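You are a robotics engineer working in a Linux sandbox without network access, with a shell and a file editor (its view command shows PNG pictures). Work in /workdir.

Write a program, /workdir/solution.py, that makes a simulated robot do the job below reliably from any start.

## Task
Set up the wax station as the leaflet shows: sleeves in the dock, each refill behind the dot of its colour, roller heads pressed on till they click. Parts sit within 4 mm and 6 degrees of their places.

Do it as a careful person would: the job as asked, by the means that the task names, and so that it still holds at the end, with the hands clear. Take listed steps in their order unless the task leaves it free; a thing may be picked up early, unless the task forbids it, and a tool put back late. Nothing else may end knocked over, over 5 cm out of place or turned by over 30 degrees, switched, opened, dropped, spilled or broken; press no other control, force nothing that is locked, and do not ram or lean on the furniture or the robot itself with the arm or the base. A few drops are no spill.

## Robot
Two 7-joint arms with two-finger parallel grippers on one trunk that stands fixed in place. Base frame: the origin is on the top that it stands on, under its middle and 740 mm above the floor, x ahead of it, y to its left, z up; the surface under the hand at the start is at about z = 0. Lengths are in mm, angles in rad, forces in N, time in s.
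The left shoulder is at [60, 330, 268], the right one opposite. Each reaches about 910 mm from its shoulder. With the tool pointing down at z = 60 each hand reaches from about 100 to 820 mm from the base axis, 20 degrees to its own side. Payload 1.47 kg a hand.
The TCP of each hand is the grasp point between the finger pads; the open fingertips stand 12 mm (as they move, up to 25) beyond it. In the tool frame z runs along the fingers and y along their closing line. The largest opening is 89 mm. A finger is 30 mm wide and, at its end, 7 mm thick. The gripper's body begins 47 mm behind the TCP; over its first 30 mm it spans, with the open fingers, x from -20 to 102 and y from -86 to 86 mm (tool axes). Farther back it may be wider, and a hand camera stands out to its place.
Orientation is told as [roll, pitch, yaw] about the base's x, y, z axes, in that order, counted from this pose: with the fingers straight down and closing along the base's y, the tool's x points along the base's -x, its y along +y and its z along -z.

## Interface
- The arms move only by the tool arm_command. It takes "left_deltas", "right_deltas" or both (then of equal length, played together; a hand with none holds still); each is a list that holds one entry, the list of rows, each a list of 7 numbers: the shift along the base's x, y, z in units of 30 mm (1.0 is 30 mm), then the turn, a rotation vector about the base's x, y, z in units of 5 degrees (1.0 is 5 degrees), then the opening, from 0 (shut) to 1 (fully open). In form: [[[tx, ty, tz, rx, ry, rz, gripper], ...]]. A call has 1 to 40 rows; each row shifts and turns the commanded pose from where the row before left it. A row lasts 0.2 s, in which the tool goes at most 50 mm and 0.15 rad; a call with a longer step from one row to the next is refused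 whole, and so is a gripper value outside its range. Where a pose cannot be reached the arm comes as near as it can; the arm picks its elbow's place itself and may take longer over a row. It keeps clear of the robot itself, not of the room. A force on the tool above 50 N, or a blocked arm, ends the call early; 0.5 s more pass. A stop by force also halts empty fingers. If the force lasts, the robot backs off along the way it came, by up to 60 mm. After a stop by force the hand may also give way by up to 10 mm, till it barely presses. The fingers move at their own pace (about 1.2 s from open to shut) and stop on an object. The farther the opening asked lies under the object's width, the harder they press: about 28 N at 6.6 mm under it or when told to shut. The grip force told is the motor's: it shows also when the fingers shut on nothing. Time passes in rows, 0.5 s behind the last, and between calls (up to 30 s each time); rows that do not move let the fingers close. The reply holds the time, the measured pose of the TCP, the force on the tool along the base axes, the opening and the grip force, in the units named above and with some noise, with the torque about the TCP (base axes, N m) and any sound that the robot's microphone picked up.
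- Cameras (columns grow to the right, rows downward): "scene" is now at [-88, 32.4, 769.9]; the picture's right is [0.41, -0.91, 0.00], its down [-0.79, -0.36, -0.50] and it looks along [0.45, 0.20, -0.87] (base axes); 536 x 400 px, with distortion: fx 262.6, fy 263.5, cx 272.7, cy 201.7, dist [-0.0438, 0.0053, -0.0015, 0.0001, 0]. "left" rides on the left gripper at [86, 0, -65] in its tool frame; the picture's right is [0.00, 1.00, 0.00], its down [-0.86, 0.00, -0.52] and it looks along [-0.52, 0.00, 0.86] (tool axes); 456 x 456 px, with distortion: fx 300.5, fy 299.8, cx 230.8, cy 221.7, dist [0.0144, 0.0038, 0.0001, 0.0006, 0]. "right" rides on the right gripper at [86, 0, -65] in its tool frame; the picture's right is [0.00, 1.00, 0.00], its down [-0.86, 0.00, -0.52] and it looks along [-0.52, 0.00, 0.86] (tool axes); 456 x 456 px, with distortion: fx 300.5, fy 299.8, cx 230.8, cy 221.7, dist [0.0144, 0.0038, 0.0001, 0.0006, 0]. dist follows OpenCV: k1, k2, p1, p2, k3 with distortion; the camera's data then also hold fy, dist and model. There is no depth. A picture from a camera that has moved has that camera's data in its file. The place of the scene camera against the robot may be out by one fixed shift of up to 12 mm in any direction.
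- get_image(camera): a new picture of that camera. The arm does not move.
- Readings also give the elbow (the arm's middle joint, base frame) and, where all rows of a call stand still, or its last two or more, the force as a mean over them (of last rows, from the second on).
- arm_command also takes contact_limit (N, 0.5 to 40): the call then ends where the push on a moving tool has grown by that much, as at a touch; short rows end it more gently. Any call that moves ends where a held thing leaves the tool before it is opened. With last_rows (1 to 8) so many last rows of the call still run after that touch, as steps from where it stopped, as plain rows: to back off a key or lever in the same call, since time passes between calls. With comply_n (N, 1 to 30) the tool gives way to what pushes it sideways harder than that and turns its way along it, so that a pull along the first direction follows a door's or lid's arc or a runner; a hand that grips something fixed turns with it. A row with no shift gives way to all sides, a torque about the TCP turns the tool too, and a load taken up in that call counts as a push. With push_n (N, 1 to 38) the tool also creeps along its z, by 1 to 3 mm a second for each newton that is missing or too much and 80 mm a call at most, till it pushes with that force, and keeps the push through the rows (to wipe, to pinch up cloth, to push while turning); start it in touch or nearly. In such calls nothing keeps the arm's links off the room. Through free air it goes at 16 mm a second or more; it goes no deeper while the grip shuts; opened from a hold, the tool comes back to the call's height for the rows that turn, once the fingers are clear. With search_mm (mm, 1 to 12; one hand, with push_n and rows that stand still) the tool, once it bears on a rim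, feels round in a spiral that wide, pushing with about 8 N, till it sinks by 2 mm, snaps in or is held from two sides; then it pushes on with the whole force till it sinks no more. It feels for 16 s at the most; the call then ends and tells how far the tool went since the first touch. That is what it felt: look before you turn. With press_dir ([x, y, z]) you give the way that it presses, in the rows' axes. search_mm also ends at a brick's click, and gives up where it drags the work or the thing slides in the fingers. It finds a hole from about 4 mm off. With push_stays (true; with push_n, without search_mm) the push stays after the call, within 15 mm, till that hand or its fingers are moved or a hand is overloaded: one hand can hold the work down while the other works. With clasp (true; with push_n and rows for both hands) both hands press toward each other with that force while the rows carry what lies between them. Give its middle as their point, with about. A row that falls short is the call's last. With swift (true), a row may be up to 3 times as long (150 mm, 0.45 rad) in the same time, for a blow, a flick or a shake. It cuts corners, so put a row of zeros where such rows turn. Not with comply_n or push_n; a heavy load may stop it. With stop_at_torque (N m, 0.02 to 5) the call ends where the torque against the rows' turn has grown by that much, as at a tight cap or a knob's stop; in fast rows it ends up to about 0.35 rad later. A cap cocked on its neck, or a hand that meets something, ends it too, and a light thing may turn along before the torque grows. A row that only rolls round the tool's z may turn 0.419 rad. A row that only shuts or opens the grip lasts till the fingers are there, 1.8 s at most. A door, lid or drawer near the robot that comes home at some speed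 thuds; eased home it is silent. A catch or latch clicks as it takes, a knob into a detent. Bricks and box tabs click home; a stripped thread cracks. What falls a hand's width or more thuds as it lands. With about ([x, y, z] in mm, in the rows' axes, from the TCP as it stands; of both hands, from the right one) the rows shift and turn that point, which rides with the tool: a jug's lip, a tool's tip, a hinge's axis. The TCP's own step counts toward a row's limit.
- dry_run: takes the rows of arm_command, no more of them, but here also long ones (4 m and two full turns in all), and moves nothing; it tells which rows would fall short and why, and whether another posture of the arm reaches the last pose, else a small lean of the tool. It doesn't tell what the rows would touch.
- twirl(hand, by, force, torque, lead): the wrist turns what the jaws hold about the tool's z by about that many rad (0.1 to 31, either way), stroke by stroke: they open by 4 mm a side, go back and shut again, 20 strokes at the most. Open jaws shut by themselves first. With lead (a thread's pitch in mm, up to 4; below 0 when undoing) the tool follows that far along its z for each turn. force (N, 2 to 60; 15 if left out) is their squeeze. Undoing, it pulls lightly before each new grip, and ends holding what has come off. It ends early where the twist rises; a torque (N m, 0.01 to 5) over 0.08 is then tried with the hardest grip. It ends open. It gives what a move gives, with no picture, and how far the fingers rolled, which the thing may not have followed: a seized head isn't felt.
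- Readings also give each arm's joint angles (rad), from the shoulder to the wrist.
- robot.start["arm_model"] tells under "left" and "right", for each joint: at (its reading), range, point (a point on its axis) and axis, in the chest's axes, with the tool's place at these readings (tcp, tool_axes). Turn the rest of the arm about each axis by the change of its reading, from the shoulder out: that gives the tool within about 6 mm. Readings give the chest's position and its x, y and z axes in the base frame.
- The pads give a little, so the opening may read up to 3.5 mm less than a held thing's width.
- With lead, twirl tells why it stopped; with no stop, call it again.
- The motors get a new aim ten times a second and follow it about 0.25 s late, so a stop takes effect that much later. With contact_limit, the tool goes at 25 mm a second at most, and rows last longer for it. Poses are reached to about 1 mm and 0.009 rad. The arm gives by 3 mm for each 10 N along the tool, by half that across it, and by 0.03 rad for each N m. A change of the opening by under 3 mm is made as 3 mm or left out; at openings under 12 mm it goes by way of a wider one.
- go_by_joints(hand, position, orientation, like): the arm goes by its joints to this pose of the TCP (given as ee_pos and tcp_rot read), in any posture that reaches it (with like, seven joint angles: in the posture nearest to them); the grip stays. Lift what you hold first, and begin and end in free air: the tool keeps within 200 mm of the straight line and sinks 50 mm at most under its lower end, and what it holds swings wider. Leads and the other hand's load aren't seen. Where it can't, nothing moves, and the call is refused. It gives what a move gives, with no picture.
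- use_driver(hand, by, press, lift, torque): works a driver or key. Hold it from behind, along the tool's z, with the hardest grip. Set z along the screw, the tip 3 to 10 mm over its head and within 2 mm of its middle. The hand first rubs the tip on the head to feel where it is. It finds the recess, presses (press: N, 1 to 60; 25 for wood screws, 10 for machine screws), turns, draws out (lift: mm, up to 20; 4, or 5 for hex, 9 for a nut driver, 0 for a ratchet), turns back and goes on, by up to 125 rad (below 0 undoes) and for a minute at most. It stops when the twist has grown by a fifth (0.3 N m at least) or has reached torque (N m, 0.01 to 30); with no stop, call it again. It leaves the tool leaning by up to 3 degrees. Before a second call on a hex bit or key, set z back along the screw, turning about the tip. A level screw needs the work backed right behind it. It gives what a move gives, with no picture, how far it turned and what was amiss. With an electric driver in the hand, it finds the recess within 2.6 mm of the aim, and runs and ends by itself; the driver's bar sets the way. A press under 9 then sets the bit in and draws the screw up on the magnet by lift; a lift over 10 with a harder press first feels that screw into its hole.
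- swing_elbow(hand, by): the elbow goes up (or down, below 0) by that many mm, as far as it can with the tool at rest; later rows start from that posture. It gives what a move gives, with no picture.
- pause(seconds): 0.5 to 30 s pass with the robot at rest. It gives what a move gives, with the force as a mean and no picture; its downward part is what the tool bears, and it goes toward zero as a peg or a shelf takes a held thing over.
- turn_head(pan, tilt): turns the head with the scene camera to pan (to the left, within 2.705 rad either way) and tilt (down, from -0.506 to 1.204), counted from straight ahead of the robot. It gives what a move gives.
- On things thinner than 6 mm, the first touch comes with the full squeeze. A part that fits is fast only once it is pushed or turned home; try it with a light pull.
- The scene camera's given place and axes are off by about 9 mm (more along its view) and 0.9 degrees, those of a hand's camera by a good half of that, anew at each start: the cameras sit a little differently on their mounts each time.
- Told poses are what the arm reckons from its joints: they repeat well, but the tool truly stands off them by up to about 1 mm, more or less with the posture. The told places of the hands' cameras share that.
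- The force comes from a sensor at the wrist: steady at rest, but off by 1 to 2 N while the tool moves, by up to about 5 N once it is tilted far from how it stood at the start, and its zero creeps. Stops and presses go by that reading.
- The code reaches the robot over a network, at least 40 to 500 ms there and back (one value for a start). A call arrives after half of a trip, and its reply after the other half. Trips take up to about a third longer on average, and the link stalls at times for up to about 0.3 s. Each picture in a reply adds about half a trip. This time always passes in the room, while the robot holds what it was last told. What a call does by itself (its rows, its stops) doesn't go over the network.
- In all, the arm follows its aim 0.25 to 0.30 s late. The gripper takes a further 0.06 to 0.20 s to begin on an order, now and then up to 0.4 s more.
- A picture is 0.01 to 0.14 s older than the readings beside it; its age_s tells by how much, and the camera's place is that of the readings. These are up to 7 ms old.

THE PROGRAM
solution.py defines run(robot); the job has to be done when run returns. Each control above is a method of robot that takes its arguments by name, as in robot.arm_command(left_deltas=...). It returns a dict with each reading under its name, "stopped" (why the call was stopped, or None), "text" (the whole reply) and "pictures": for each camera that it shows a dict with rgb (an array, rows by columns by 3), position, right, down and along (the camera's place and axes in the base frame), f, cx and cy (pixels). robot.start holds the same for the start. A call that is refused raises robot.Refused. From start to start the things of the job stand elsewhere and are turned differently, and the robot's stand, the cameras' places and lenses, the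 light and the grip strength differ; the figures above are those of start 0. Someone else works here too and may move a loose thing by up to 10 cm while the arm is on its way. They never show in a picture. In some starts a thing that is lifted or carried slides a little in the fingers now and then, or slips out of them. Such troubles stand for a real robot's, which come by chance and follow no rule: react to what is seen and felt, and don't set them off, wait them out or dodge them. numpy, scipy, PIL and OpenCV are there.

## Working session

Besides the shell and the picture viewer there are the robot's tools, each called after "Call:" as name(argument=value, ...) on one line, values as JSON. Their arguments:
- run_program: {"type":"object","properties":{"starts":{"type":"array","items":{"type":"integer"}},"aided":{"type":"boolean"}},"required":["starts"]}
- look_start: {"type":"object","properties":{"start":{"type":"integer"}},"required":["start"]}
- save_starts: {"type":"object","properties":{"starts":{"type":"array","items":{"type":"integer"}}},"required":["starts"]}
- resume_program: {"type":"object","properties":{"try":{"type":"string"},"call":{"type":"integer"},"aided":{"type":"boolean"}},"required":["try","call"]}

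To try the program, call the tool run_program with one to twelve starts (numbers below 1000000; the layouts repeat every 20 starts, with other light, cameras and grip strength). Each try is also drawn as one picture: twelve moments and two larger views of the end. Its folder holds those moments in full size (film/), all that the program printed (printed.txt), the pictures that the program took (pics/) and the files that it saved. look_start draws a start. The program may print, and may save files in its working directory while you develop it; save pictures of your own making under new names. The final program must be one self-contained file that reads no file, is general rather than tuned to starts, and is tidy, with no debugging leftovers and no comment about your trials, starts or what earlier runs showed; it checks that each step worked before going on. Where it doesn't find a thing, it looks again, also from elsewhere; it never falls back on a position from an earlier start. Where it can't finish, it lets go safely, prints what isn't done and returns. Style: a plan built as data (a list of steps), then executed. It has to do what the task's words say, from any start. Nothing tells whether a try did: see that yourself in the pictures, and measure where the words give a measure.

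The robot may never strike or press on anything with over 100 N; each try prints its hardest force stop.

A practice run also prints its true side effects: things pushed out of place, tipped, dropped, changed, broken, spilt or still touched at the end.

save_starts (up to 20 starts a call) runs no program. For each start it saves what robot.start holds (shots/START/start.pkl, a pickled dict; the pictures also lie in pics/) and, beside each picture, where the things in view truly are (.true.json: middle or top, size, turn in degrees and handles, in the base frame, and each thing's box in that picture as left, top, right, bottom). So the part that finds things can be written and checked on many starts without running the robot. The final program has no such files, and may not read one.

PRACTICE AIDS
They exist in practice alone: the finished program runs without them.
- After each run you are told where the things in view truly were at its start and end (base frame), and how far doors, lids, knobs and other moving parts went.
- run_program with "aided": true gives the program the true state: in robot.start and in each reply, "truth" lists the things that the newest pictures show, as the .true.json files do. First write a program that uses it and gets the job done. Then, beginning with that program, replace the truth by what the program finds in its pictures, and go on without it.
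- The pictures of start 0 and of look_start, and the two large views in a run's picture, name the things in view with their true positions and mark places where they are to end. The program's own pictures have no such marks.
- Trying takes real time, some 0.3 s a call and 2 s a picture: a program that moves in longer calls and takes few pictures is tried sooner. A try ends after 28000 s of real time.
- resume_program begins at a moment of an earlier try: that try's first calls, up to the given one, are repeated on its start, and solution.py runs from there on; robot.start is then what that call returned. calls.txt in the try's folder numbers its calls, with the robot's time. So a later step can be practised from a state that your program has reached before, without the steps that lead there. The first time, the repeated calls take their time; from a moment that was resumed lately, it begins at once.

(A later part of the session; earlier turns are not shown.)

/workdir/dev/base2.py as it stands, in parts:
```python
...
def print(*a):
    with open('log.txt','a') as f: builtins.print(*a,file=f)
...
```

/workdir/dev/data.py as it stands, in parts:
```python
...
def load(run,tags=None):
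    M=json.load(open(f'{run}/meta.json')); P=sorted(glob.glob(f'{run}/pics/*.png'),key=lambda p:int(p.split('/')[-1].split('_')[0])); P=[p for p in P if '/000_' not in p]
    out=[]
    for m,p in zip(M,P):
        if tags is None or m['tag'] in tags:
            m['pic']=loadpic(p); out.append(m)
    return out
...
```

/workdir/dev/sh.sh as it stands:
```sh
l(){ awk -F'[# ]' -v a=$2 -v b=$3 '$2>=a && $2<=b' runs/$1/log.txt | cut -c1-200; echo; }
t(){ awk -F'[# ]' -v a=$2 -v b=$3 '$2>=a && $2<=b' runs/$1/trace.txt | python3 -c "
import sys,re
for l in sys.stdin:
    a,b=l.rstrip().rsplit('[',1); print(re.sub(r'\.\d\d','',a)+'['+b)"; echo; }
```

Call:
run_program(starts=[150,147,154,155,160,161], aided=true)

```text
start 150: the program ran to its end; ended at 1052 s after 627 calls; force stops 0; side effects: none; picture: runs/047_start150/film.png
truly, at the start (base frame, mm): wax heater dock middle [381.0, 188.0, 23.0], turned -86.0 degrees; heater sleeve middle [313.0, 569.0, 56.0], turned -94.0 degrees; honey wax refill middle [360.0, -90.0, 66.0], turned -90.0 degrees; heater sleeve middle [327.0, 491.0, 56.0], turned -166.0 degrees; aloe wax refill middle [360.0, -162.0, 66.0], turned -90.0 degrees; heater sleeve middle [296.0, 406.0, 56.0], turned -130.0 degrees; berry wax refill middle [360.0, -18.0, 66.0], turned -90.0 degrees; roller head middle [280.0, -10.0, 21.0], turned -90.0 degrees; roller head middle [280.0, -90.0, 21.0], turned -90.0 degrees; roller head middle [295.0, -189.0, 21.0], turned -179.0 degrees; wax station leaflet middle [561.0, 188.0, 133.0], turned -91.0 degrees; wax refill board middle [320.0, -90.0, 15.0], turned -90.0 degrees; heater sleeve board middle [307.0, 482.0, 3.0], turned -94.0 degrees
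truly, at the end (base frame, mm): wax heater dock middle [381.0, 188.0, 23.0], turned -86.0 degrees; heater sleeve middle [395.0, 111.0, 68.0], turned -86.0 degrees; honey wax refill middle [384.0, 267.0, 88.0], turned -86.0 degrees; heater sleeve middle [384.0, 267.0, 68.0], turned 94.0 degrees; aloe wax refill middle [389.0, 190.0, 88.0], turned -86.0 degrees; heater sleeve middle [389.0, 189.0, 68.0], turned 94.0 degrees; berry wax refill middle [395.0, 111.0, 88.0], turned 94.0 degrees; roller head middle [384.0, 267.0, 153.0], turned -86.0 degrees; roller head middle [389.0, 190.0, 153.0], turned -85.0 degrees; roller head middle [395.0, 111.0, 153.0], turned -85.0 degrees; heater sleeve board middle [307.0, 482.0, 3.0], turned -94.0 degrees

start 147: the program ran to its end; ended at 1171 s after 632 calls; force stops 0; side effects: none; picture: runs/047_start147/film.png
truly, at the start (base frame, mm): wax heater dock middle [346.0, 184.0, 23.0], turned -85.0 degrees; heater sleeve middle [305.0, 549.0, 56.0], turned 5.0 degrees; honey wax refill middle [360.0, -90.0, 66.0], turned -90.0 degrees; heater sleeve middle [320.0, 470.0, 56.0], turned -90.0 degrees; aloe wax refill middle [360.0, -162.0, 66.0], turned -90.0 degrees; heater sleeve middle [321.0, 362.0, 56.0], turned 105.0 degrees; berry wax refill middle [360.0, -18.0, 66.0], turned -90.0 degrees; roller head middle [280.0, -10.0, 21.0], turned -90.0 degrees; roller head middle [291.0, -86.0, 21.0], turned 85.0 degrees; roller head middle [280.0, -170.0, 21.0], turned -90.0 degrees; wax station leaflet middle [530.0, 174.0, 133.0], turned -92.0 degrees; wax refill board middle [320.0, -90.0, 15.0], turned -90.0 degrees; heater sleeve board middle [320.0, 470.0, 3.0], turned -90.0 degrees
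truly, at the end (base frame, mm): wax heater dock middle [346.0, 184.0, 23.0], turned -85.0 degrees; heater sleeve middle [348.0, 262.0, 68.0], turned -85.0 degrees; honey wax refill middle [347.0, 262.0, 88.0], turned -85.0 degrees; heater sleeve middle [362.0, 107.0, 68.0], turned 95.0 degrees; aloe wax refill middle [354.0, 186.0, 88.0], turned -85.0 degrees; heater sleeve middle [355.0, 186.0, 68.0], turned 95.0 degrees; berry wax refill middle [362.0, 107.0, 88.0], turned -85.0 degrees; roller head middle [347.0, 262.0, 153.0], turned -85.0 degrees; roller head middle [362.0, 107.0, 153.0], turned 96.0 degrees; roller head middle [354.0, 186.0, 154.0], turned -85.0 degrees; heater sleeve board middle [320.0, 470.0, 3.0], turned -90.0 degrees

start 154: the program ran to its end; ended at 1197 s after 706 calls; force stops 0; side effects: none; picture: runs/047_start154/film.png
truly, at the start (base frame, mm): wax heater dock middle [347.0, 172.0, 23.0], turned -83.0 degrees; heater sleeve middle [320.0, 558.0, 56.0], turned -90.0 degrees; honey wax refill middle [360.0, -90.0, 66.0], turned -90.0 degrees; heater sleeve middle [314.0, 492.0, 56.0], turned -176.0 degrees; aloe wax refill middle [360.0, -162.0, 66.0], turned -90.0 degrees; heater sleeve middle [320.0, 382.0, 56.0], turned -90.0 degrees; berry wax refill middle [360.0, -18.0, 66.0], turned -90.0 degrees; roller head middle [280.0, -10.0, 21.0], turned -90.0 degrees; roller head middle [280.0, -90.0, 21.0], turned -90.0 degrees; roller head middle [280.0, -170.0, 21.0], turned -90.0 degrees; wax station leaflet middle [560.0, 278.0, 133.0], turned -100.0 degrees; wax refill board middle [320.0, -90.0, 15.0], turned -90.0 degrees; heater sleeve board middle [320.0, 470.0, 3.0], turned -90.0 degrees
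truly, at the end (base frame, mm): wax heater dock middle [347.0, 172.0, 23.0], turned -83.0 degrees; heater sleeve middle [355.0, 173.0, 68.0], turned 97.0 degrees; honey wax refill middle [346.0, 251.0, 88.0], turned -83.0 degrees; heater sleeve middle [364.0, 96.0, 68.0], turned -84.0 degrees; aloe wax refill middle [354.0, 174.0, 88.0], turned -83.0 degrees; heater sleeve middle [347.0, 251.0, 68.0], turned -83.0 degrees; berry wax refill middle [363.0, 97.0, 88.0], turned -84.0 degrees; roller head middle [363.0, 97.0, 153.0], turned -84.0 degrees; roller head middle [346.0, 251.0, 153.0], turned -83.0 degrees; roller head middle [354.0, 174.0, 153.0], turned -83.0 degrees; heater sleeve board middle [320.0, 470.0, 3.0], turned -90.0 degrees
Setback with the refill in bay 1: it slipped out of the fingers.
Setback with the head in bay 1: the head is no longer where it was.

start 155: the program ran to its end; ended at 1747 s after 521 calls; force stops 1, the hardest at 50 N; side effects: none; picture: runs/047_start155/film.png
truly, at the start (base frame, mm): wax heater dock middle [397.0, 179.0, 23.0], turned -92.0 degrees; heater sleeve middle [320.0, 558.0, 56.0], turned -90.0 degrees; honey wax refill middle [360.0, -90.0, 66.0], turned -90.0 degrees; heater sleeve middle [320.0, 470.0, 56.0], turned -90.0 degrees; aloe wax refill middle [360.0, -162.0, 66.0], turned -90.0 degrees; heater sleeve middle [320.0, 382.0, 56.0], turned -90.0 degrees; berry wax refill middle [360.0, -18.0, 66.0], turned -90.0 degrees; roller head middle [280.0, -10.0, 21.0], turned -90.0 degrees; roller head middle [280.0, -90.0, 21.0], turned -90.0 degrees; roller head middle [280.0, -170.0, 21.0], turned -90.0 degrees; wax refill board middle [320.0, -90.0, 15.0], turned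 -90.0 degrees; wax station leaflet middle [574.0, 197.0, 133.0], turned -89.0 degrees
truly, at the end (base frame, mm): wax heater dock middle [397.0, 179.0, 23.0], turned -92.0 degrees; heater sleeve middle [402.0, 100.0, 68.0], turned 88.0 degrees; honey wax refill middle [409.0, 257.0, 88.0], turned -92.0 degrees; heater sleeve middle [404.0, 180.0, 68.0], turned -92.0 degrees; aloe wax refill middle [404.0, 180.0, 88.0], turned -92.0 degrees; heater sleeve middle [409.0, 257.0, 68.0], turned -92.0 degrees; berry wax refill middle [402.0, 101.0, 88.0], turned 88.0 degrees; roller head middle [409.0, 257.0, 153.0], turned -93.0 degrees; roller head middle [404.0, 180.0, 153.0], turned -93.0 degrees; roller head middle [402.0, 101.0, 153.0], turned -92.0 degrees; heater sleeve board middle [320.0, 470.0, 3.0], turned -90.0 degrees
Setback with the refill in bay 1: it slipped out of the fingers.
Setback with the refill in bay 3: it slipped out of the fingers.

start 160: the program ran to its end; ended at 1122 s after 546 calls; force stops 0; side effects: none; picture: runs/047_start160/film.png
truly, at the start (base frame, mm): wax heater dock middle [366.0, 193.0, 23.0], turned -73.0 degrees; heater sleeve middle [307.0, 586.0, 56.0], turned -101.0 degrees; honey wax refill middle [360.0, -90.0, 66.0], turned -90.0 degrees; heater sleeve middle [304.0, 477.0, 56.0], turned -95.0 degrees; aloe wax refill middle [360.0, -162.0, 66.0], turned -90.0 degrees; heater sleeve middle [320.0, 382.0, 56.0], turned -90.0 degrees; berry wax refill middle [360.0, -18.0, 66.0], turned -90.0 degrees; roller head middle [280.0, -10.0, 21.0], turned -90.0 degrees; roller head middle [280.0, -90.0, 21.0], turned -90.0 degrees; roller head middle [280.0, -170.0, 21.0], turned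 -90.0 degrees; wax station leaflet middle [572.0, 220.0, 133.0], turned -93.0 degrees; wax refill board middle [320.0, -90.0, 15.0], turned -90.0 degrees; heater sleeve board middle [320.0, 470.0, 3.0], turned -90.0 degrees
truly, at the end (base frame, mm): wax heater dock middle [368.0, 197.0, 23.0], turned -71.0 degrees; heater sleeve middle [351.0, 272.0, 68.0], turned 109.0 degrees; honey wax refill middle [350.0, 272.0, 88.0], turned -71.0 degrees; heater sleeve middle [401.0, 126.0, 68.0], turned 109.0 degrees; aloe wax refill middle [376.0, 201.0, 88.0], turned -71.0 degrees; heater sleeve middle [376.0, 200.0, 68.0], turned -71.0 degrees; berry wax refill middle [401.0, 127.0, 88.0], turned 109.0 degrees; roller head middle [350.0, 272.0, 153.0], turned -71.0 degrees; roller head middle [376.0, 201.0, 153.0], turned -71.0 degrees; roller head middle [401.0, 127.0, 153.0], turned -73.0 degrees; heater sleeve board middle [320.0, 470.0, 3.0], turned -90.0 degrees

start 161: the program ran to its end; ended at 1486 s after 749 calls; force stops 0; side effects: none; picture: runs/047_start161/film.png
truly, at the start (base frame, mm): wax heater dock middle [383.0, 78.0, 23.0], turned -101.0 degrees; heater sleeve middle [320.0, 458.0, 56.0], turned -90.0 degrees; honey wax refill middle [364.0, -201.0, 66.0], turned -90.0 degrees; heater sleeve middle [325.0, 361.0, 56.0], turned -147.0 degrees; aloe wax refill middle [365.0, -273.0, 66.0], turned -90.0 degrees; heater sleeve middle [320.0, 282.0, 56.0], turned -90.0 degrees; berry wax refill middle [364.0, -129.0, 66.0], turned -90.0 degrees; roller head middle [284.0, -122.0, 21.0], turned -90.0 degrees; roller head middle [274.0, -197.0, 21.0], turned -172.0 degrees; roller head middle [291.0, -259.0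, 21.0], turned -116.0 degrees; wax station leaflet middle [588.0, 74.0, 133.0], turned -91.0 degrees; wax refill board middle [324.0, -202.0, 15.0], turned -90.0 degrees
truly, at the end (base frame, mm): wax heater dock middle [383.0, 78.0, 23.0], turned -101.0 degrees; heater sleeve middle [376.0, 1.0, 68.0], turned 80.0 degrees; honey wax refill middle [407.0, 153.0, 88.0], turned -101.0 degrees; heater sleeve middle [391.0, 77.0, 68.0], turned 79.0 degrees; aloe wax refill middle [392.0, 78.0, 88.0], turned -101.0 degrees; heater sleeve middle [406.0, 153.0, 68.0], turned -101.0 degrees; berry wax refill middle [376.0, 1.0, 88.0], turned -100.0 degrees; roller head middle [407.0, 153.0, 153.0], turned -101.0 degrees; roller head middle [376.0, 1.0, 153.0], turned -101.0 degrees; roller head middle [392.0, 78.0, 153.0], turned -100.0 degrees; heater sleeve board middle [320.0, 370.0, 3.0], turned -90.0 degrees
Setback with the sleeve in bay 3: it slipped out of the fingers.
Setback with the refill in bay 3: it slipped out of the fingers.
Setback with the head in bay 3: it slipped out of the fingers.
```

```bash
cd /workdir && python3 dev/sum.py 047 | grep -E "^047|^    " | grep -v SETDOWN
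```

```text
047_start147
    #95 LAY SETBACK it slipped out of the fingers
    #216 LAY SETBACK the arm does not reach there
    #253 STANDUP left sleeve <179 -0 19 y-14 t90> 62 False [75 0 0]
    #277 STANDUP left sleeve <168 49 20 y-10 t90> 62 False [79 0 0]
    #301 STANDUP left sleeve <152 49 19 y9 t90> 62 False [99 -35 -0]
    #456 STANDUP right refill <130 99 11 y149 t90> 49 False [-120 -35 0]
047_start150
    #170 LAY done sleeve <92 -46 31 y40 t90>
    #309 LAY done refill <36 90 11 y90 t90>
    #334 STANDUP left sleeve <92 -46 31 y40 t90> 38 False [-140 -35 0]
    #457 STANDUP left refill <39 90 11 y89 t90> 49 False [179 -35 0]
047_start154
    #192 LAY done sleeve <76 31 31 y20 t90>
    #328 LAY done refill <56 -42 11 y70 t90>
    #353 STANDUP left sleeve <78 31 31 y19 t90> 38 False [-160 -35 0]
    #425 SETBACK refill in bay 1 it slipped out of the fingers
    #504 STANDUP left refill <56 -44 11 y70 t90> 49 False [-19 35 0]
    #573 SETBACK head in bay 1 the head is no longer where it was
047_start155
    #96 ! ['stopped in row 12 (left hand): the force on the tool passed its limit at 50 N (the readings are from after the stop)'] [189 48 115] 38
    #96 LAY SETBACK the arm was stopped on its way
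    #161 LAY SETBACK it slipped out of the fingers
    #162 ! ['heard: thud'] [260 -560 340] 88
    #222 SETBACK refill in bay 1 it slipped out of the fingers
    #295 STANDUP left refill <224 127 24 y89 t90> 23 False [89 0 0]
    #305 SETBACK refill in bay 3 it slipped out of the fingers
    #329 STANDUP left refill <199 24 24 y83 t90> 23 False [83 0 0]
    #356 STANDUP left refill <145 12 24 y39 t90> 23 False [-140 -35 0]
047_start160
    #126 LAY SETBACK it slipped out of the fingers
    #243 LAY done refill <59 6 24 y40 t90>
    #345 STANDUP left refill <60 5 24 y39 t90> 23 False [39 0 0]
    #371 STANDUP left refill <160 -52 25 y-111 t91> 23 False [-119 -35 0]
    #452 INSERT head in bay 1 (0, 0) left 8 [-0 -0 -1]
047_start161
    #169 LAY done sleeve <96 1 31 y20 t90>
    #287 LAY done refill <127 -245 11 y-170 t90>
    #312 STANDUP left sleeve <98 -0 31 y20 t90> 38 False [-159 -35 0]
    #327 SETBACK sleeve in bay 3 it slipped out of the fingers
    #365 STANDUP left sleeve <139 -37 19 y109 t90> 62 False [19 40 -0]
    #447 STANDUP left refill <128 -246 11 y-169 t90> 49 False [100 10 0]
    #473 STANDUP left refill <191 -52 10 y150 t90> 49 False [-119 -35 0]
    #575 SETBACK refill in bay 3 it slipped out of the fingers
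    #695 SETBACK head in bay 3 it slipped out of the fingers
```

```bash
cd /workdir && . dev/sh.sh; l 047_start155 80 140 | cut -c1-150; t 047_start155 90 104 | cut -c1-120; grep -E "base|INSERT|SEARCH|PRESS|SETBACK|large dock|done" runs/047_start160/log.txt | cut -c1-140
```

```text
#82   singly [0.93 0.93]
#82   near sleeve <319.9 557.5 5.4 y90.0 t0>(err -0.1 -0.5 -0.6 y-0.0) 0.91
#82   lean sleeve <319.8 557.3 5.5 y90.0 t0>(err -0.1 -0.6 -0.5 y-0.0) 0.92 0.01
#89   hover sleeve <320.1 557.8 5.5 y89.9 t0>(err 0.1 -0.2 -0.5 y-0.1) 0.84
#89   grasp sleeve <320.0 557.6 5.4 y89.8 t0>(err 0.0 -0.4 -0.6 y-0.2) 38 54 -4.50 [0.00 -0.00 77.58]
#93   gripped sleeve 38.10 0.23 0.82
#96     ! ['stopped in row 12 (left hand): the force on the tool passed its limit at 50 N (the readings are from after the stop); the commanded pose i
#96 LAY SETBACK the arm was stopped on its way
#101   SETDOWN <189.9 -0.8 37.9 y-80.3 t0> [99.69 0.40 -0.17] [15.90 322.00 562.20]
#115 large rack <318.4 -90.2 0.0 y-90.1 t0> [0.69, 0.5, 0.29, 0.08, 0.27, 0.1, 0.28, 0.08]
#115 large board <319.8 469.3 0.0 y-90.2 t0> [0.89, 0.89, 0.52, 0.52, 0.52, 0.52, 0.52, 0.52]
#115 large leaflet <575.5 195.9 0.0 y91.2 t0> [0.17, 0.17, 0.8, 0.8, 0.8, 0.8, 0.2, 0.19, 0.18, 0.18, 0.68, 0.68, 0.64, 0.65, 0.22, 0.23]
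#115 found sleeve <188.2 4.0 0.3 y-80.7 t0>(err -0.8 -0.0 0.3 y-0.7) 0.91
#115 found refill <358.7 -90.5 8.6 y89.9 t0>(err -1.3 -0.5 0.6 y-0.1) 0.75
#115 found head <278.9 -10.1 5.2 y90.0 t0>(err -1.1 -0.1 -0.8 y0.0) 0.73
#115 found head <278.6 -90.0 4.9 y90.4 t0>(err -1.4 -0.0 -1.1 y0.4) 0.69
#115 found refill <358.9 -162.0 7.6 y90.2 t0>(err -1.1 0.0 -0.4 y0.2) 0.67
#115 found head <278.4 -170.3 3.3 y89.8 t0>(err -1.6 -0.3 -2.7 y-0.2) 0.66
#115 found refill <359.0 -18.2 8.1 y89.6 t0>(err -1.0 -0.2 0.1 y-0.4) 0.67
#115 LAY begin refill 0
#119   singly [0.62 0.86]
#119   near refill <359.2 -18.0 6.8 y89.9 t0>(err -0.8 -0.0 -1.2 y-0.1) 0.74
#119   lean refill <360.7 -17.0 6.7 y90.1 t1>(err -0.1 0.5 -1.3 y0.1) 0.75 0.02
#126   hover refill <359.3 -18.1 7.9 y89.9 t0>(err -0.7 -0.1 -0.1 y-0.1) 0.78
#126   grasp refill <359.2 -18.0 7.6 y89.9 t0>(err -0.8 -0.0 -0.4 y-0.1) 23 39 -3.94 [-0.00 0.00 93.00]
#130   gripped refill 22.70 0.09 0.47
#139   singly [0.75 0.85]
#139   near refill <220.1 200.0 -0.4 y139.5 t0>(err -0.1 0.0 -0.4 y-0.5) 0.77
#139   lean refill <219.7 200.2 -0.4 y139.5 t0>(err -0.2 0.1 -0.4 y-0.5) 0.78 0.01

#90 198.9 left 3 {} [320 558 121] [0 -0 -90] [-0 0 -0] 54 [53 307 565] [-0.90 -0.25 0.18 2.63 0.07 0.76 0.80]
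#91 201.3 left 8 {'contact_limit': 6} [320 557 82] [-0 0 -90] [0 0 0] 54 [72 330 565] [-0.90 -0.15 0.18 2.68 0.04 0.61 0
#92 203.4 left 1 {} [320 557 83] [-0 0 -90] [0 0 0] 38 [72 329 564] [-0.90 -0.15 0.18 2.67 0.04 0.61 0.82]
#94 206.5 left 10 {} [320 557 215] [-0 0 -90] [0 0 -1] 38 [24 267 557] [-0.92 -0.42 0.18 2.48 0.08 1.08 0.78]
#95 215.4 left 40 {} [210 128 239] [-0 -0 25] [-0 0 -1] 38 [-74 448 506] [0.76 -0.82 0.14 2.66 0.10 1.29 -1.87]
#96 218.6 left 12 {} [189 48 115] [-0 0 -20] [0 -0 -0] 38 [24 375 559] [1.02 -0.37 0.13 2.76 0.07 0.75 -2.41]
#99 234.3 left 29 {'contact_limit': 12} [189 -0 115] [-0 0 99] [-0 1 4] 38 [17 322 561] [0.59 -0.25 0.62 2.61 0.21 0.74 
#100 235.6 left 22 {'contact_limit': 4} [189 -0 115] [-0 0 99] [0 -0 0] 38 [15 322 562] [0.59 -0.25 0.62 2.62 0.22 0.74 
#101 237.1 left 22 {'contact_limit': 8} [189 -0 115] [-0 0 99] [0 -0 0] 38 [15 322 562] [0.59 -0.25 0.62 2.62 0.22 0.74 
#102 238.4 left 1 {} [189 -0 115] [-0 0 99] [0 0 -0] 54 [15 322 562] [0.59 -0.25 0.62 2.62 0.22 0.74 -0.37]
#103 241.3 left 5 {'contact_limit': 12} [189 0 165] [-0 0 99] [0 -0 -0] 54 [-10 345 557] [0.61 -0.38 0.57 2.55 0.25 0.92
#104 242.9 right 4 {} [260 -560 340] [0 0 -120] [0 0 -0] 88 [-128 -438 472] [0.36 -0.94 -0.72 2.20 -0.56 1.72 -1.25]

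#12 large dock <365.9 186.7 0.0 y-73.9 t0>(err -0.1 -6.3 0.0 y-0.9) [0.87, 0.43, 0.57, 0.31, 0.49, 0.36, 0.57, 0.28]
#43   base dock <366.3 193.3 0.0 y-72.9 t0>(err 0.3 0.3 0.0 y0.1) 0.78 [-0.06 0.22]
#47   INSERT sleeve in bay 1 (0, 0) left 6.40 [-0.50 -0.10 0.70]
#69   base dock <366.5 193.3 0.0 y-72.9 t0>(err 0.5 0.3 0.0 y0.1) 0.81 [0.18 0.04]
#73   INSERT sleeve in bay 2 (0, 0) left -0.06 [-0.30 0.40 0.60]
#126 LAY SETBACK it slipped out of the fingers
#243 LAY done refill <59.6 6.0 24.5 y40.0 t90>(err -57.0 94.3 -0.5 y-69.0)
#271   base dock <366.5 193.0 0.0 y-72.9 t0>(err 0.5 -0.0 0.0 y0.1) 0.82 [0.01 -0.37]
#275   INSERT sleeve in bay 3 (0, 0) left 0.17 [-0.70 0.40 1.00]
#296   base sleeve <352.1 269.8 18.0 y-72.6 t0>(err 1.1 -0.2 0.0 y0.4) 0.69 [-0.00 -0.20]
#302   INSERT refill in bay 1 (0, 0) left 0.53 [-1.30 0.10 0.60]
#323   base sleeve <374.6 195.9 18.0 y-72.8 t0>(err 0.6 -1.1 0.0 y0.2) 0.69 [0.10 -0.26]
#327   INSERT refill in bay 2 (0, 0) left -0.05 [-0.40 0.50 0.80]
#422   base sleeve <397.6 120.0 18.0 y-73.3 t0>(err 0.6 -1.0 0.0 y-0.3) 0.68 [-0.06 -0.05]
#426   INSERT refill in bay 3 (0, 0) left -0.19 [-0.20 0.40 0.90]
#448   base refill <352.6 269.4 30.0 y-72.6 t0>(err 0.6 -0.6 -0.0 y-0.6) 0.82 [-0.24 -0.13]
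#452   INSERT head in bay 1 (0, 0) left 8.29 [-0.40 -0.10 -1.00]
#456   base refill <351.0 272.1 30.0 y-71.3 t0>(err -0.0 0.1 -0.0 y-0.3) 0.81 [-1.61 2.67]
#460   INSERT head in bay 1 (1.8, 0) left 4.56 [-0.20 0.30 -0.90]
#466   PRESS True [0.30 -0.20 -4.60] [-2.70 4.40 13.90]
#488   base refill <376.7 200.4 30.0 y-71.1 t0>(err 0.7 -0.6 0.0 y-0.1) 0.74 [2.14 5.48]
#492   INSERT head in bay 2 (0, 0) left 4.91 [0.50 -0.20 -1.10]
#499   PRESS True [0.10 -0.30 -5.20] [-1.00 0.00 14.20]
#521   base refill <401.2 126.0 30.0 y-72.6 t0>(err 0.2 -1.0 0.0 y-0.6) 0.53 [2.62 6.21]
#525   INSERT head in bay 3 (0, 0) left 5.15 [0.10 -0.20 0.40]
#534   PRESS True [0.20 -0.80 -5.80] [-0.70 0.10 18.90]
```

```bash
cd /workdir && . dev/sh.sh; l 047_start160 440 460 | cut -c1-150; awk -F'[# ]' '$2>=445 && $2<=461' runs/047_start160/trace.txt | cut -c1-135; python3 - <<'E'
import json
for m in json.load(open('runs/047_start160/meta.json')):
    if 420<m['n']<470: print(m['n'],m['tag'],[(t['name'][:9],t['centre'],t['yaw']) for t in m['truth'] if 'dock' in t['name'] or 'honey' in t['name']])
E
```

```text
#440   hover head <280.0 -11.5 6.2 y90.1 t0>(err 0.0 -1.5 0.2 y0.1) 0.83
#440   grasp head <280.0 -11.3 5.8 y90.1 t0>(err 0.0 -1.3 -0.2 y0.1) 25 41 0.03 [-0.00 0.00 27.39]
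#445   gripped head 24.80 0.33 0.80
#448   base refill <352.6 269.4 30.0 y-72.6 t0>(err 0.6 -0.6 -0.0 y-0.6) 0.82 [-0.24 -0.13]
#450   slide [0.29 0.22 0.20] 0.69 head <353.0 268.7 178.0 y107.6 t0>(err -0.0 -1.3 -0.0 y-0.4)
#452   INSERT head in bay 1 (0, 0) left 8.29 [-0.40 -0.10 -1.00]
#456   base refill <351.0 272.1 30.0 y-71.3 t0>(err -0.0 0.1 -0.0 y-0.3) 0.81 [-1.61 2.67]
#458   slide [0.09 -0.08 -3.83] 0.59 head <350.9 271.7 174.3 y108.8 t0>(err -0.1 -0.4 0.3 y-0.2)
#460   INSERT head in bay 1 (1.8, 0) left 4.56 [-0.20 0.30 -0.90]

#446 951.2 left 14 {} [280.30 -11.00 214.80] [0.11 -0.11 90.13] [0.20 -0.10 -0.10] 24.80 [20.00 308.00 561.80] [0.28 -0.25 0.67 2.28 0.
#447 955.1 left 15 {} [336.60 321.80 214.90] [0.17 0.11 107.72] [0.10 -0.10 0.20] 24.80 [-82.90 328.00 529.00] [-0.00 -0.68 0.03 2.66 0
#449 957.8 left 7 {} [353.00 268.50 204.80] [-0.17 0.23 107.60] [0.00 -0.10 0.30] 24.80 [-58.90 331.00 541.00] [0.07 -0.59 0.13 2.63 0.
#451 960.0 left 4 {} [352.90 269.00 181.60] [-0.17 0.23 107.60] [0.10 0.00 0.20] 24.80 [-50.90 330.90 544.10] [0.07 -0.56 0.13 2.68 0.0
#452 962.4 left 13 {'contact_limit': 10} [353.70 269.00 173.10] [-0.11 0.23 107.60] [-0.40 -0.10 -1.00] 24.80 [-45.90 330.00 546.00] [0
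#453 964.2 left 5 {} [352.30 268.90 205.90] [0.29 -0.29 107.09] [0.40 0.10 -0.90] 24.80 [-56.90 332.00 542.00] [0.07 -0.58 0.12 2.63 0.
#454 966.0 left 5 {} [337.60 318.90 220.50] [-0.52 0.69 107.31] [3.50 -9.90 5.60] 24.80 [-87.00 331.90 526.90] [0.02 -0.69 0.01 2.66 0.
#455 968.2 left 7 {} [334.00 324.90 210.20] [0.40 -0.69 107.49] [0.20 0.10 0.20] 24.80 [-83.00 332.90 529.10] [0.02 -0.68 0.00 2.68 -0.
#457 970.9 left 7 {} [351.00 271.30 204.90] [0.00 -0.29 108.80] [0.50 -0.20 0.30] 24.80 [-60.00 331.10 540.90] [0.07 -0.59 0.13 2.63 0.
#459 973.1 left 3 {} [351.70 270.30 186.00] [0.00 -0.29 108.80] [0.00 -0.10 0.20] 24.80 [-52.10 331.10 544.10] [0.07 -0.56 0.13 2.67 0.
#460 975.9 left 13 {'contact_limit': 10} [352.20 270.90 173.20] [-0.11 -0.11 108.80] [-0.20 0.30 -0.90] 24.80 [-48.00 331.10 544.80] [0
#461 976.9 left 1 {} [351.80 270.00 173.10] [-0.29 -0.23 108.92] [-0.80 1.80 2.50] 24.80 [-48.00 331.10 544.80] [0.07 -0.55 0.13 2.70 0
422 insert [('wax heate', [366.0, 193.0, 23.0], -73.0), ('honey wax', [352.0, 270.0, 88.0], -72.0)]
424 measure_slide [('wax heate', [366.0, 193.0, 23.0], -73.0), ('honey wax', [352.0, 270.0, 88.0], -72.0)]
431 find_at [('wax heate', [366.0, 193.0, 23.0], -73.0), ('honey wax', [352.0, 270.0, 88.0], -72.0)]
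433 find_at [('wax heate', [366.0, 193.0, 23.0], -73.0), ('honey wax', [352.0, 270.0, 88.0], -72.0)]
435 look_closely [('wax heate', [366.0, 193.0, 23.0], -73.0), ('honey wax', [352.0, 270.0, 88.0], -72.0)]
437 look_closely [('wax heate', [366.0, 193.0, 23.0], -73.0), ('honey wax', [352.0, 270.0, 88.0], -72.0)]
440 take [('wax heate', [366.0, 193.0, 23.0], -73.0), ('honey wax', [352.0, 270.0, 88.0], -72.0)]
445 take [('wax heate', [366.0, 193.0, 23.0], -73.0), ('honey wax', [352.0, 270.0, 88.0], -72.0)]
448 insert [('wax heate', [366.0, 193.0, 23.0], -73.0), ('honey wax', [352.0, 270.0, 88.0], -72.0)]
450 measure_slide [('wax heate', [366.0, 193.0, 23.0], -73.0), ('honey wax', [352.0, 270.0, 88.0], -72.0)]
456 insert [('wax heate', [368.0, 197.0, 23.0], -71.0), ('honey wax', [351.0, 272.0, 88.0], -71.0)]
458 measure_slide [('wax heate', [368.0, 197.0, 23.0], -71.0), ('honey wax', [351.0, 272.0, 88.0], -71.0)]
```

```bash
cd /workdir && for f in runs/0[2-4]*/log.txt; do awk -v f=$f '/INSERT head/{ for(i=1;i<=NF;i++) if($i=="left") v=$(i+1); if(v>6.3){print f; print prev; print; n=4; next}} n>0{print; n--} {prev=$0}' $f; done | cut -c1-130 | tail -80
```

```text
#402   slide [0.73 0.24 0.33] 0.58 head <335.7 118.4 178.5 y109.3 t0>(err 0.8 -0.6 0.5 y0.3)
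#404   INSERT head in bay 3 (0, 0) left 6.51 [-0.70 0.50 0.60]
#413     ! ['heard: snap'] [336.00 118.70 164.70] 24.80
#413   PRESS True [0.00 -0.30 -6.60] [-2.50 3.80 23.30]
#422   CHECK head <336.0 119.4 136.9 y-70.8 t0>(err 1.0 -0.6 -1.1 y0.2) [0.75 0.76 -1.14] 0.57 0.99
runs/042_start176/log.txt
#427   slide [0.69 -0.30 1.01] 0.59 head <309.1 192.0 179.0 y-69.8 t0>(err 0.1 -0.0 0.0 y0.2)
#429   INSERT head in bay 2 (0, 0) left 6.33 [-1.20 1.20 0.60]
#438     ! ['heard: snap'] [309.50 192.50 163.30] 24.80
#438   PRESS True [-0.10 0.00 -6.70] [-3.80 5.40 22.50]
#447   CHECK head <309.3 192.3 136.9 y-70.0 t0>(err 0.3 0.3 -1.1 y0.0) [0.42 0.27 -1.14] 0.59 0.97
#447 STEP head in bay 3
runs/042_start196/log.txt
#352   slide [-0.73 0.45 -1.19] 0.69 head <282.5 266.4 177.1 y110.8 t0>(err 1.5 -0.7 -0.9 y-0.2)
#354   INSERT head in bay 1 (0, 0) left 6.34 [-0.30 0.30 1.00]
#363     ! ['heard: snap'] [283.00 266.40 165.10] 24.80
#363   PRESS True [-0.10 -0.20 -7.20] [-3.50 -0.50 22.50]
#372   CHECK head <281.5 267.8 137.5 y-69.2 t0>(err 0.5 0.8 -0.5 y-0.2) [-0.65 1.26 -0.54] 0.64 0.99
#372 STEP head in bay 2
runs/042_start197/log.txt
#372   slide [0.31 -0.83 1.16] 0.66 head <287.0 118.0 179.0 y-89.3 t0>(err -0.9 0.0 0.0 y-0.3)
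#374   INSERT head in bay 3 (0, 0) left 6.73 [-0.30 0.00 0.30]
#383     ! ['heard: snap'] [287.90 117.00 163.70] 24.80
#383   PRESS True [0.00 0.00 -6.70] [-1.00 0.60 20.90]
#392   CHECK head <287.3 117.9 136.5 y-89.6 t0>(err -0.7 -0.1 -1.5 y-0.6) [0.07 -0.07 -1.54] 0.65 0.98
runs/043_start143/log.txt
#374   slide [0.40 -0.30 0.99] 0.73 head <343.4 177.4 178.4 y101.5 t0>(err -0.6 0.4 -0.6 y0.5)
#376   INSERT head in bay 2 (0, 0) left 6.59 [0.20 -0.30 2.40]
#386     ! ['heard: snap'] [344.20 177.20 164.20] 24.90
#386   PRESS True [0.50 0.00 -7.10] [-0.30 -0.70 24.10]
#395   CHECK head <342.1 178.4 136.2 y-78.3 t0>(err 0.1 0.4 -1.8 y-0.3) [-0.82 0.99 -1.82] 0.68 1.00
#395 STEP head in bay 3
runs/043_start153/log.txt
#378   slide [-0.09 -0.16 0.84] 0.58 head <332.5 138.3 178.7 y-95.9 t0>(err 0.5 -0.7 -0.3 y0.1)
#380   INSERT head in bay 2 (0, 0) left 6.81 [0.10 -0.40 1.60]
#389     ! ['heard: snap'] [332.10 137.30 164.30] 24.80
#389   PRESS True [-0.10 -0.40 -7.00] [-1.30 0.40 23.00]
#398   CHECK head <331.6 139.4 136.9 y-96.1 t0>(err 0.6 0.4 -1.1 y-0.1) [-0.35 0.78 -1.08] 0.55 1.00
#398 STEP head in bay 3
runs/044_start144/log.txt
#224   slide [0.05 0.20 -3.24] 0.77 head <397.1 262.1 174.8 y85.4 t0>(err -1.0 0.2 -0.2 y0.4)
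#226   INSERT head in bay 1 (0, 0) left 6.36 [-0.40 0.10 1.60]
#235     ! ['heard: snap'] [397.40 261.80 167.70] 24.80
#235   PRESS True [-0.30 0.40 -7.10] [-1.00 -0.50 20.60]
#244   CHECK head <397.6 262.4 136.5 y-94.5 t0>(err -0.4 0.4 -1.5 y0.5) [-0.02 0.36 -1.52] 0.62 1.00
#244 STEP head in bay 2
runs/044_start149/log.txt
#335   slide [0.32 -0.79 -11.79] 0.72 head <330.5 112.5 165.7 y83.7 t0>(err -0.5 0.6 -0.3 y-0.3)
#337   INSERT head in bay 3 (0, 0) left 6.36 [-0.70 0.50 1.60]
#346     ! ['heard: snap'] [331.60 112.60 176.00] 24.70
#346   PRESS True [0.00 0.00 -7.10] [-1.50 1.70 21.70]
#355   CHECK head <329.8 113.3 137.5 y-96.5 t0>(err -0.2 0.3 -0.5 y-0.5) [-0.56 0.26 -0.53] 0.62 1.00
runs/044_start153/log.txt
#255   slide [-0.21 -0.84 0.79] 0.65 head <331.2 138.2 178.7 y83.8 t0>(err 0.2 0.3 -0.3 y-0.2)
#257   INSERT head in bay 2 (0, 0) left 6.64 [0.10 -0.20 1.70]
#266     ! ['heard: snap'] [332.70 138.10 164.50] 24.80
#266   PRESS True [0.50 -0.20 -7.10] [-1.30 0.20 22.20]
#275   CHECK head <330.5 139.7 136.6 y-96.7 t0>(err 0.5 -0.3 -1.4 y-0.7) [-1.42 1.09 -1.43] 0.59 1.00
#275 STEP head in bay 3
runs/044_start153/log.txt
#291   slide [-0.28 -0.15 0.60] 0.63 head <323.6 59.6 178.7 y84.1 t0>(err -0.4 -0.4 -0.3 y0.1)
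#293   INSERT head in bay 3 (0, 0) left 6.47 [0.00 -0.10 1.70]
#302     ! ['heard: snap'] [324.30 59.10 164.70] 24.80
#302   PRESS True [-0.20 -0.10 -7.10] [-1.50 -0.10 22.90]
#311   CHECK head <323.7 61.4 136.9 y-96.3 t0>(err -0.3 0.4 -1.1 y-0.3) [-0.20 1.56 -1.14] 0.53 1.00
#312   UNWIND [260.10 129.30 359.90] [2.95 0.86 -2.57 2.20 0.43 1.70 -2.98]
runs/045_start148/log.txt
#539   slide [-0.26 -0.40 0.36] 0.66 head <345.8 186.5 178.7 y-88.6 t0>(err -0.2 -0.5 -0.3 y0.4)
#541   INSERT head in bay 2 (0, 0) left 6.44 [-1.40 0.50 1.20]
#551     ! ['heard: snap'] [346.80 187.00 163.70] 24.80
#551   PRESS True [0.10 -0.20 -7.20] [-3.00 0.50 23.80]
#561   CHECK head <345.6 188.2 136.6 y-88.9 t0>(err 0.6 0.2 -1.4 y0.1) [-0.03 1.15 -1.45] 0.66 1.00
#561 STEP head in bay 3
runs/047_start160/log.txt
#450   slide [0.29 0.22 0.20] 0.69 head <353.0 268.7 178.0 y107.6 t0>(err -0.0 -1.3 -0.0 y-0.4)
#452   INSERT head in bay 1 (0, 0) left 8.29 [-0.40 -0.10 -1.00]
#456   base refill <351.0 272.1 30.0 y-71.3 t0>(err -0.0 0.1 -0.0 y-0.3) 0.81 [-1.61 2.67]
#458   slide [0.09 -0.08 -3.83] 0.59 head <350.9 271.7 174.3 y108.8 t0>(err -0.1 -0.4 0.3 y-0.2)
#460   INSERT head in bay 1 (1.8, 0) left 4.56 [-0.20 0.30 -0.90]
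#466     ! ['heard: snap'] [352.50 270.70 168.60] 24.80
```

```bash
cd /workdir && wc -l src/*.py && cat src/h_work.py
```

```text
  137 src/a_head.py
  168 src/b_shapes.py
  172 src/c_view.py
   64 src/d_search.py
  217 src/e_arm.py
  341 src/f_scene.py
  190 src/g_grasp.py
  291 src/h_work.py
 1580 total


# ---------------------------------------------------------------- the work

TRIES = 8
RIM_OFFSETS = sorted(itertools.product((0, 1.8, -1.8, 3.6, -3.6), (0, 1.9, -1.9)), key=norm)[:11]
HARDEST_PRESS = 41


@dataclass
class Step:
    """Put a part of this kind into, or onto, what stands in this bay."""
    kind: str
    bay: int
    after: "Step" = None    # the step that brings the thing that takes the part
    part: Thing = None      # the part, once it is seen to sit there

    def __str__(self):
        return f"{self.kind} in bay {self.bay + 1}"


class Worker:
    def __init__(self, robot):
        self.left, self.right = Arm(robot, "left"), Arm(robot, "right")
        self.scene = Scene(self.left)
        self.troubles = (Setback, robot.Refused)
        self.surveyed = False

    @property
    def arm(self):
        return self.scene.arm

    @property
    def planner(self):
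        return Planner(self.scene)

    def do(self, step):
        """Does one step; tells what stood in the way if it can't be done."""
        if step.after and not step.after.part:
            return f"there is no {step.after}"
        for _ in range(TRIES):
            try:
                if not self.surveyed:
                    self.clear_hands()
                    self.scene.survey()
                    self.surveyed = True
                return self.attempt(step)
            except self.troubles as trouble:
                reason, self.surveyed = str(trouble), False
                print(f"Setback with the {step}: {reason}.")
                note("SETBACK", step, reason)  # DEV
        return reason

    def attempt(self, step):
        note("STEP", step)  # DEV
        scene = self.scene
        if not scene.parts:
            raise Setback("the dock was not found")
        parts = [p for p in scene.parts if p.kind == step.kind and not p.seated
                 and (p.kind != "refill" or p.tint == scene.dots[step.bay])]
        lost = [part for part in parts if part.pose is None]
        if lost and self.confirm(lost[0], step, clicked=False):
            return
        part = self.easiest([part for part in parts if part.pose is not None], step)
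        half_turn, opening = self.fetch(part, step)
        clicked = self.insert(step, half_turn)
        self.release(opening)
        if not self.confirm(part, step, clicked):
            raise Setback(f"the {part.kind} does not sit in its place")

    def seat(self, step):
        """The pose of the step's part once it is home."""
        lift = UP * HANDLING[step.kind].seat
        if step.after:
            return step.after.part.pose @ frame(lift)
        return self.scene.dock.pose @ frame(lift + [BAY_X[step.bay], BAY_Y, 0])

    def easiest(self, parts, step):
        """The part to take: one that is in the seat's way, or else the one with the best grasp."""
        def cost(part):
            if norm((part.middle - self.seat(step)[:3, 3])[:2]) < 60:
                return -np.inf
            way = self.planner.for_seat(part, self.seat(step))
            return way[0].cost if way else np.inf

        if not parts:
            raise Setback(f"the {step.kind} was not found")
        return min(parts, key=cost)

    def fetch(self, part, step):
        """Takes a part by its top, after standing it up in a free place if that is needed."""
        for _ in range(TRIES):
            views = self.scene.inspect(part)
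            way = self.planner.for_seat(part, self.seat(step))
            if way and self.arm.reaches(way[0].tool(part.pose)):
                self.take(part, way[0], views)
                return way[1:]
            if not (self.stand_up(part, views) or self.make_room(part) or self.hand_over(part)
                    or self.stand_up(part, views, askew=True) or self.hand_over(part, askew=True)):
                raise Setback(f"neither hand can get at the {part.kind}")
        raise Setback(f"the {part.kind} does not stay upright")

    def stand_up(self, part, views, askew=False):
        """Moves a part to a free place, upright if it can; tells whether there was a way to."""
        grasp = self.planner.to_stand_up(part, askew)
        if grasp:
            note("  STANDUP", self.arm.side, part.kind, part.pose, grasp.width, grasp.askew, tool_angles(grasp.tool(part.pose)) / DEG)  # DEV
            self.take(part, grasp, views)
            self.set_down(grasp)
            self.arm.unwind()
        return bool(grasp)

    def make_room(self, part):
        """Moves away a loose part that crowds this one; tells whether there was a way to."""
        gaps = {t: t.distance(part.body) for t in self.scene.others(part) if t in self.scene.loose}
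        crowding = [t for t in sorted(gaps, key=gaps.get) if gaps[t] < 30]
        return any(self.stand_up(t, self.scene.inspect(t)) for t in crowding)

    def hand_over(self, part, askew=False):
        """Lets the right arm bring a part that the left can't get at; tells whether it could."""
        self.left.park()
        self.scene.arm = self.right
        if not self.right.camera.calibrated:
            self.scene.calibrate([])
        done = self.stand_up(part, self.scene.inspect(part), askew)
        self.clear_hands()
        return done

    def take(self, part, grasp, views):
        """Looks once more from just before the part, grips it, checks the hold and lifts it."""
        arm, scene = self.arm, self.scene
        arm.opening = grasp.opening
        scene.in_vain.append(grasp.tool(part.pose))
        scene.travel(backed_off(grasp.tool(part.pose), 48))
        last_look = scene.picture()
        note("  hover", part.kind, *scene.measure(part, [last_look], (2, 2, 2, 0, 0, 2)))  # DEV
        if scene.measure(part, [last_look], (2, 2, 2, 0, 0, 2))[1] < STILL_THERE:
            raise Setback(f"the {part.kind} is no longer where it was")
        tilt = 0 if part.level else 3
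        part.pose = scene.measure(part, views + [last_look], (3, 3, 3, tilt, tilt, 3))[0]
        tool = grasp.tool(part.pose)
        note("  grasp", part.kind, part.pose, grasp.width, grasp.opening, grasp.cost, grasp.hold[:3, 3])  # DEV
        arm.move_exactly(backed_off(tool, 38))
        if arm.feel(tool, 6) > 3:
            raise Setback(f"the fingers met something at the {part.kind}")
        arm.grip(0)
        arm.hold = shifted(grasp.hold, (inverse(arm.tool) @ tool)[:3, 3] * [1, 0, 1])
        seen, score = fit([scene.picture()], part.shape, arm.tool @ arm.hold,
                          (4, 0.5, 0.5, 0, 0, 0.5), axes=arm.tool[:3, :3])
        off = (inverse(arm.tool) @ seen - arm.hold)[0, 3]
        note("  gripped", part.kind, arm.gap, off, score)  # DEV
        square = abs(arm.gap - grasp.width) < 3.5 and abs(off) < 4 and score > 0.25
        if not (square or grasp.askew and arm.gap > min(part.shape.size) - 3):
            arm.grip(grasp.opening)
            raise Setback(f"the fingers did not get the {part.kind} right")
        scene.in_vain.pop()
        arm.held = part
        arm.move(at_least(shifted(arm.tool, UP * 30), CRUISE), pace=15)

    def insert(self, step, half_turn):
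        """Measures the seat and lowers the held part in, trying beside it if it meets the rim.
        A head is pressed on; tells whether that clicked."""
        arm, scene, entry = self.arm, self.scene, HANDLING[step.kind].entry
        base = step.after.part if step.after else scene.dock

        def over_seat(height, aside=(0, 0)):
            tool = self.seat(step) @ half_turn @ inverse(arm.hold) @ frame((*aside, 0))
            return shifted(tool, UP * height)

        def way_left():
            return arm.at[2] - over_seat(0)[2, 3]

        for offset in RIM_OFFSETS:
            beside = over_seat(0, (-55, 0))
            view = scene.look(raised_to(beside, scene.safe_height(beside)))
            pose, score = scene.measure(base, [view], (4, 4, 0, 0, 0, 2), reach=5)
            note("  base", base.kind, pose, score, (pose - base.pose)[:2, 3])  # DEV
            if score < FOUND:
                scene.survey()
                continue
            base.pose = pose
            scene.travel(over_seat(entry + 32))
            scene.measure_slide()
            arm.move_exactly(over_seat(entry + 9, offset))
            arm.feel(over_seat(-8, offset), 10, pace=2 if step.kind == "head" else 5)
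            note("  INSERT", step, offset, "left", way_left(), arm.read("wrist_force"))  # DEV
            if step.kind != "head" and way_left() > 0.7 * entry:
                arm.play([arm.row()] * 2, push_n=10, search_mm=5)
                arm.feel(shifted(arm.tool, -UP * (way_left() + 8)), 10)
                note("  SEARCHED", way_left(), arm.read("wrist_force"))  # DEV
            if step.kind == "head" and way_left() < entry - 0.5:
                if self.press():
                    return True
                scene.measure_slide()
            if way_left() < 0.7 * entry:
                return False
            arm.move(over_seat(entry + 32, offset), pace=10)
        raise Setback(f"the {step.kind} does not go in")

    def press(self):
        """Pushes straight down, harder and harder, and eases off; tells whether it clicked."""
        arm, line = self.arm, self.arm.at
        for _ in range(25):
            if arm.clicked or arm.push > HARDEST_PRESS or arm.at[2] < line[2] - 11:
                break
            if not arm.play([arm.row(at_height(line - arm.at, -2))]):
                break
        clicked = arm.clicked
        note("  PRESS", clicked, arm.at - line, arm.read("wrist_force"))  # DEV
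        for _ in range(8):
            if arm.push > 5:
                arm.play([arm.row(at_height(line - arm.at, min(0.4 * arm.push, 7)))])
        return clicked

    def release(self, opening):
        """Opens the fingers and draws them out along their length."""
        self.arm.held = None
        self.arm.grip(opening)
        self.arm.move(backed_off(self.arm.tool, 50), pace=15)

    def confirm(self, part, step, clicked):
        """Looks whether the part sits in its seat. A head that has not clicked is pressed again,
        with the fingertips on its roller."""
        arm, scene, seat = self.arm, self.scene, self.seat(step)
        part.pose = scene.find_at(part, seat)
        if part.pose is not None and part.kind == "head" and not clicked:
            note("  FINGERTIPS")  # DEV
            arm.grip(0)
            touch = tool_pose(part.top + UP * fingertip(0), scene.dock.heading + np.pi)
            scene.travel(backed_off(touch, 20))
            arm.move_exactly(backed_off(touch, 10))
            arm.feel(backed_off(touch, -8), 6, pace=2)
            self.press()
            part.pose = scene.find_at(part, seat)
        if part.pose is None or abs(part.pose[2, 3] - seat[2, 3]) > 2.8:
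            return False
        part.pose, part.seated, step.part = raised_to(part.pose, seat[2, 3]), True, part
        return True

    def set_down(self, grasp):
        """Lowers the held part onto a free place (or else where it is) and lets go."""
        arm, floor = self.arm, 0
        for place in itertools.islice(self.planner.places_for(arm.held, grasp), 3):
            self.scene.used.append(grasp.tool(place))
            if self.scene.arrives(shifted(grasp.tool(place), UP * 35)):
                floor = replace(arm.held, pose=place).bottom[2]
                break
        for limit in (4, 8):
            if (way := arm.held.bottom[2] - floor) > 4:
                arm.feel(shifted(arm.tool, -UP * (way + 5)), limit, pace=2)
        note("  SETDOWN", arm.held.pose, tool_angles(arm.tool) / DEG, arm.read("elbow"))  # DEV
        self.release(arm.gap + 16)

    def clear_hands(self):
        """Sets down what is still held, and takes both hands away from the things."""
        arm = self.arm
        if arm.held:
            as_held = arm.held.shape.resting(arm.held.pose)
            self.set_down(Grasp(arm.hold, round(arm.gap), rest=as_held))
        elif arm.at[2] < CRUISE - 5:
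            self.release(max(arm.opening, arm.gap + 4))
        arm.unwind()
        self.right.park()
        self.scene.arm = self.left
        self.left.travel(self.left.eased(raised_to(self.left.tool, 330)), CRUISE)

    def withdraw(self):
        try:
            self.clear_hands()
            self.left.park()
        except self.troubles as trouble:
            print(f"Not done: taking the hands away, because {trouble}.")


def make_plan():
    """The leaflet's order: all sleeves, then all refills, then all heads."""
    sleeves = [Step("sleeve", bay) for bay in range(len(BAY_X))]
    refills = [Step("refill", step.bay, after=step) for step in sleeves]
    heads = [Step("head", step.bay, after=step) for step in refills]
    return sleeves + refills + heads


def run(robot):
    robot = Spy(robot)  # DEV
    worker = Worker(robot)
    robot.worker = worker  # DEV
    for step in make_plan():
        reason = worker.do(step)
        if reason:
            print(f"Not done: {step}, because {reason}.")
    worker.withdraw()
```

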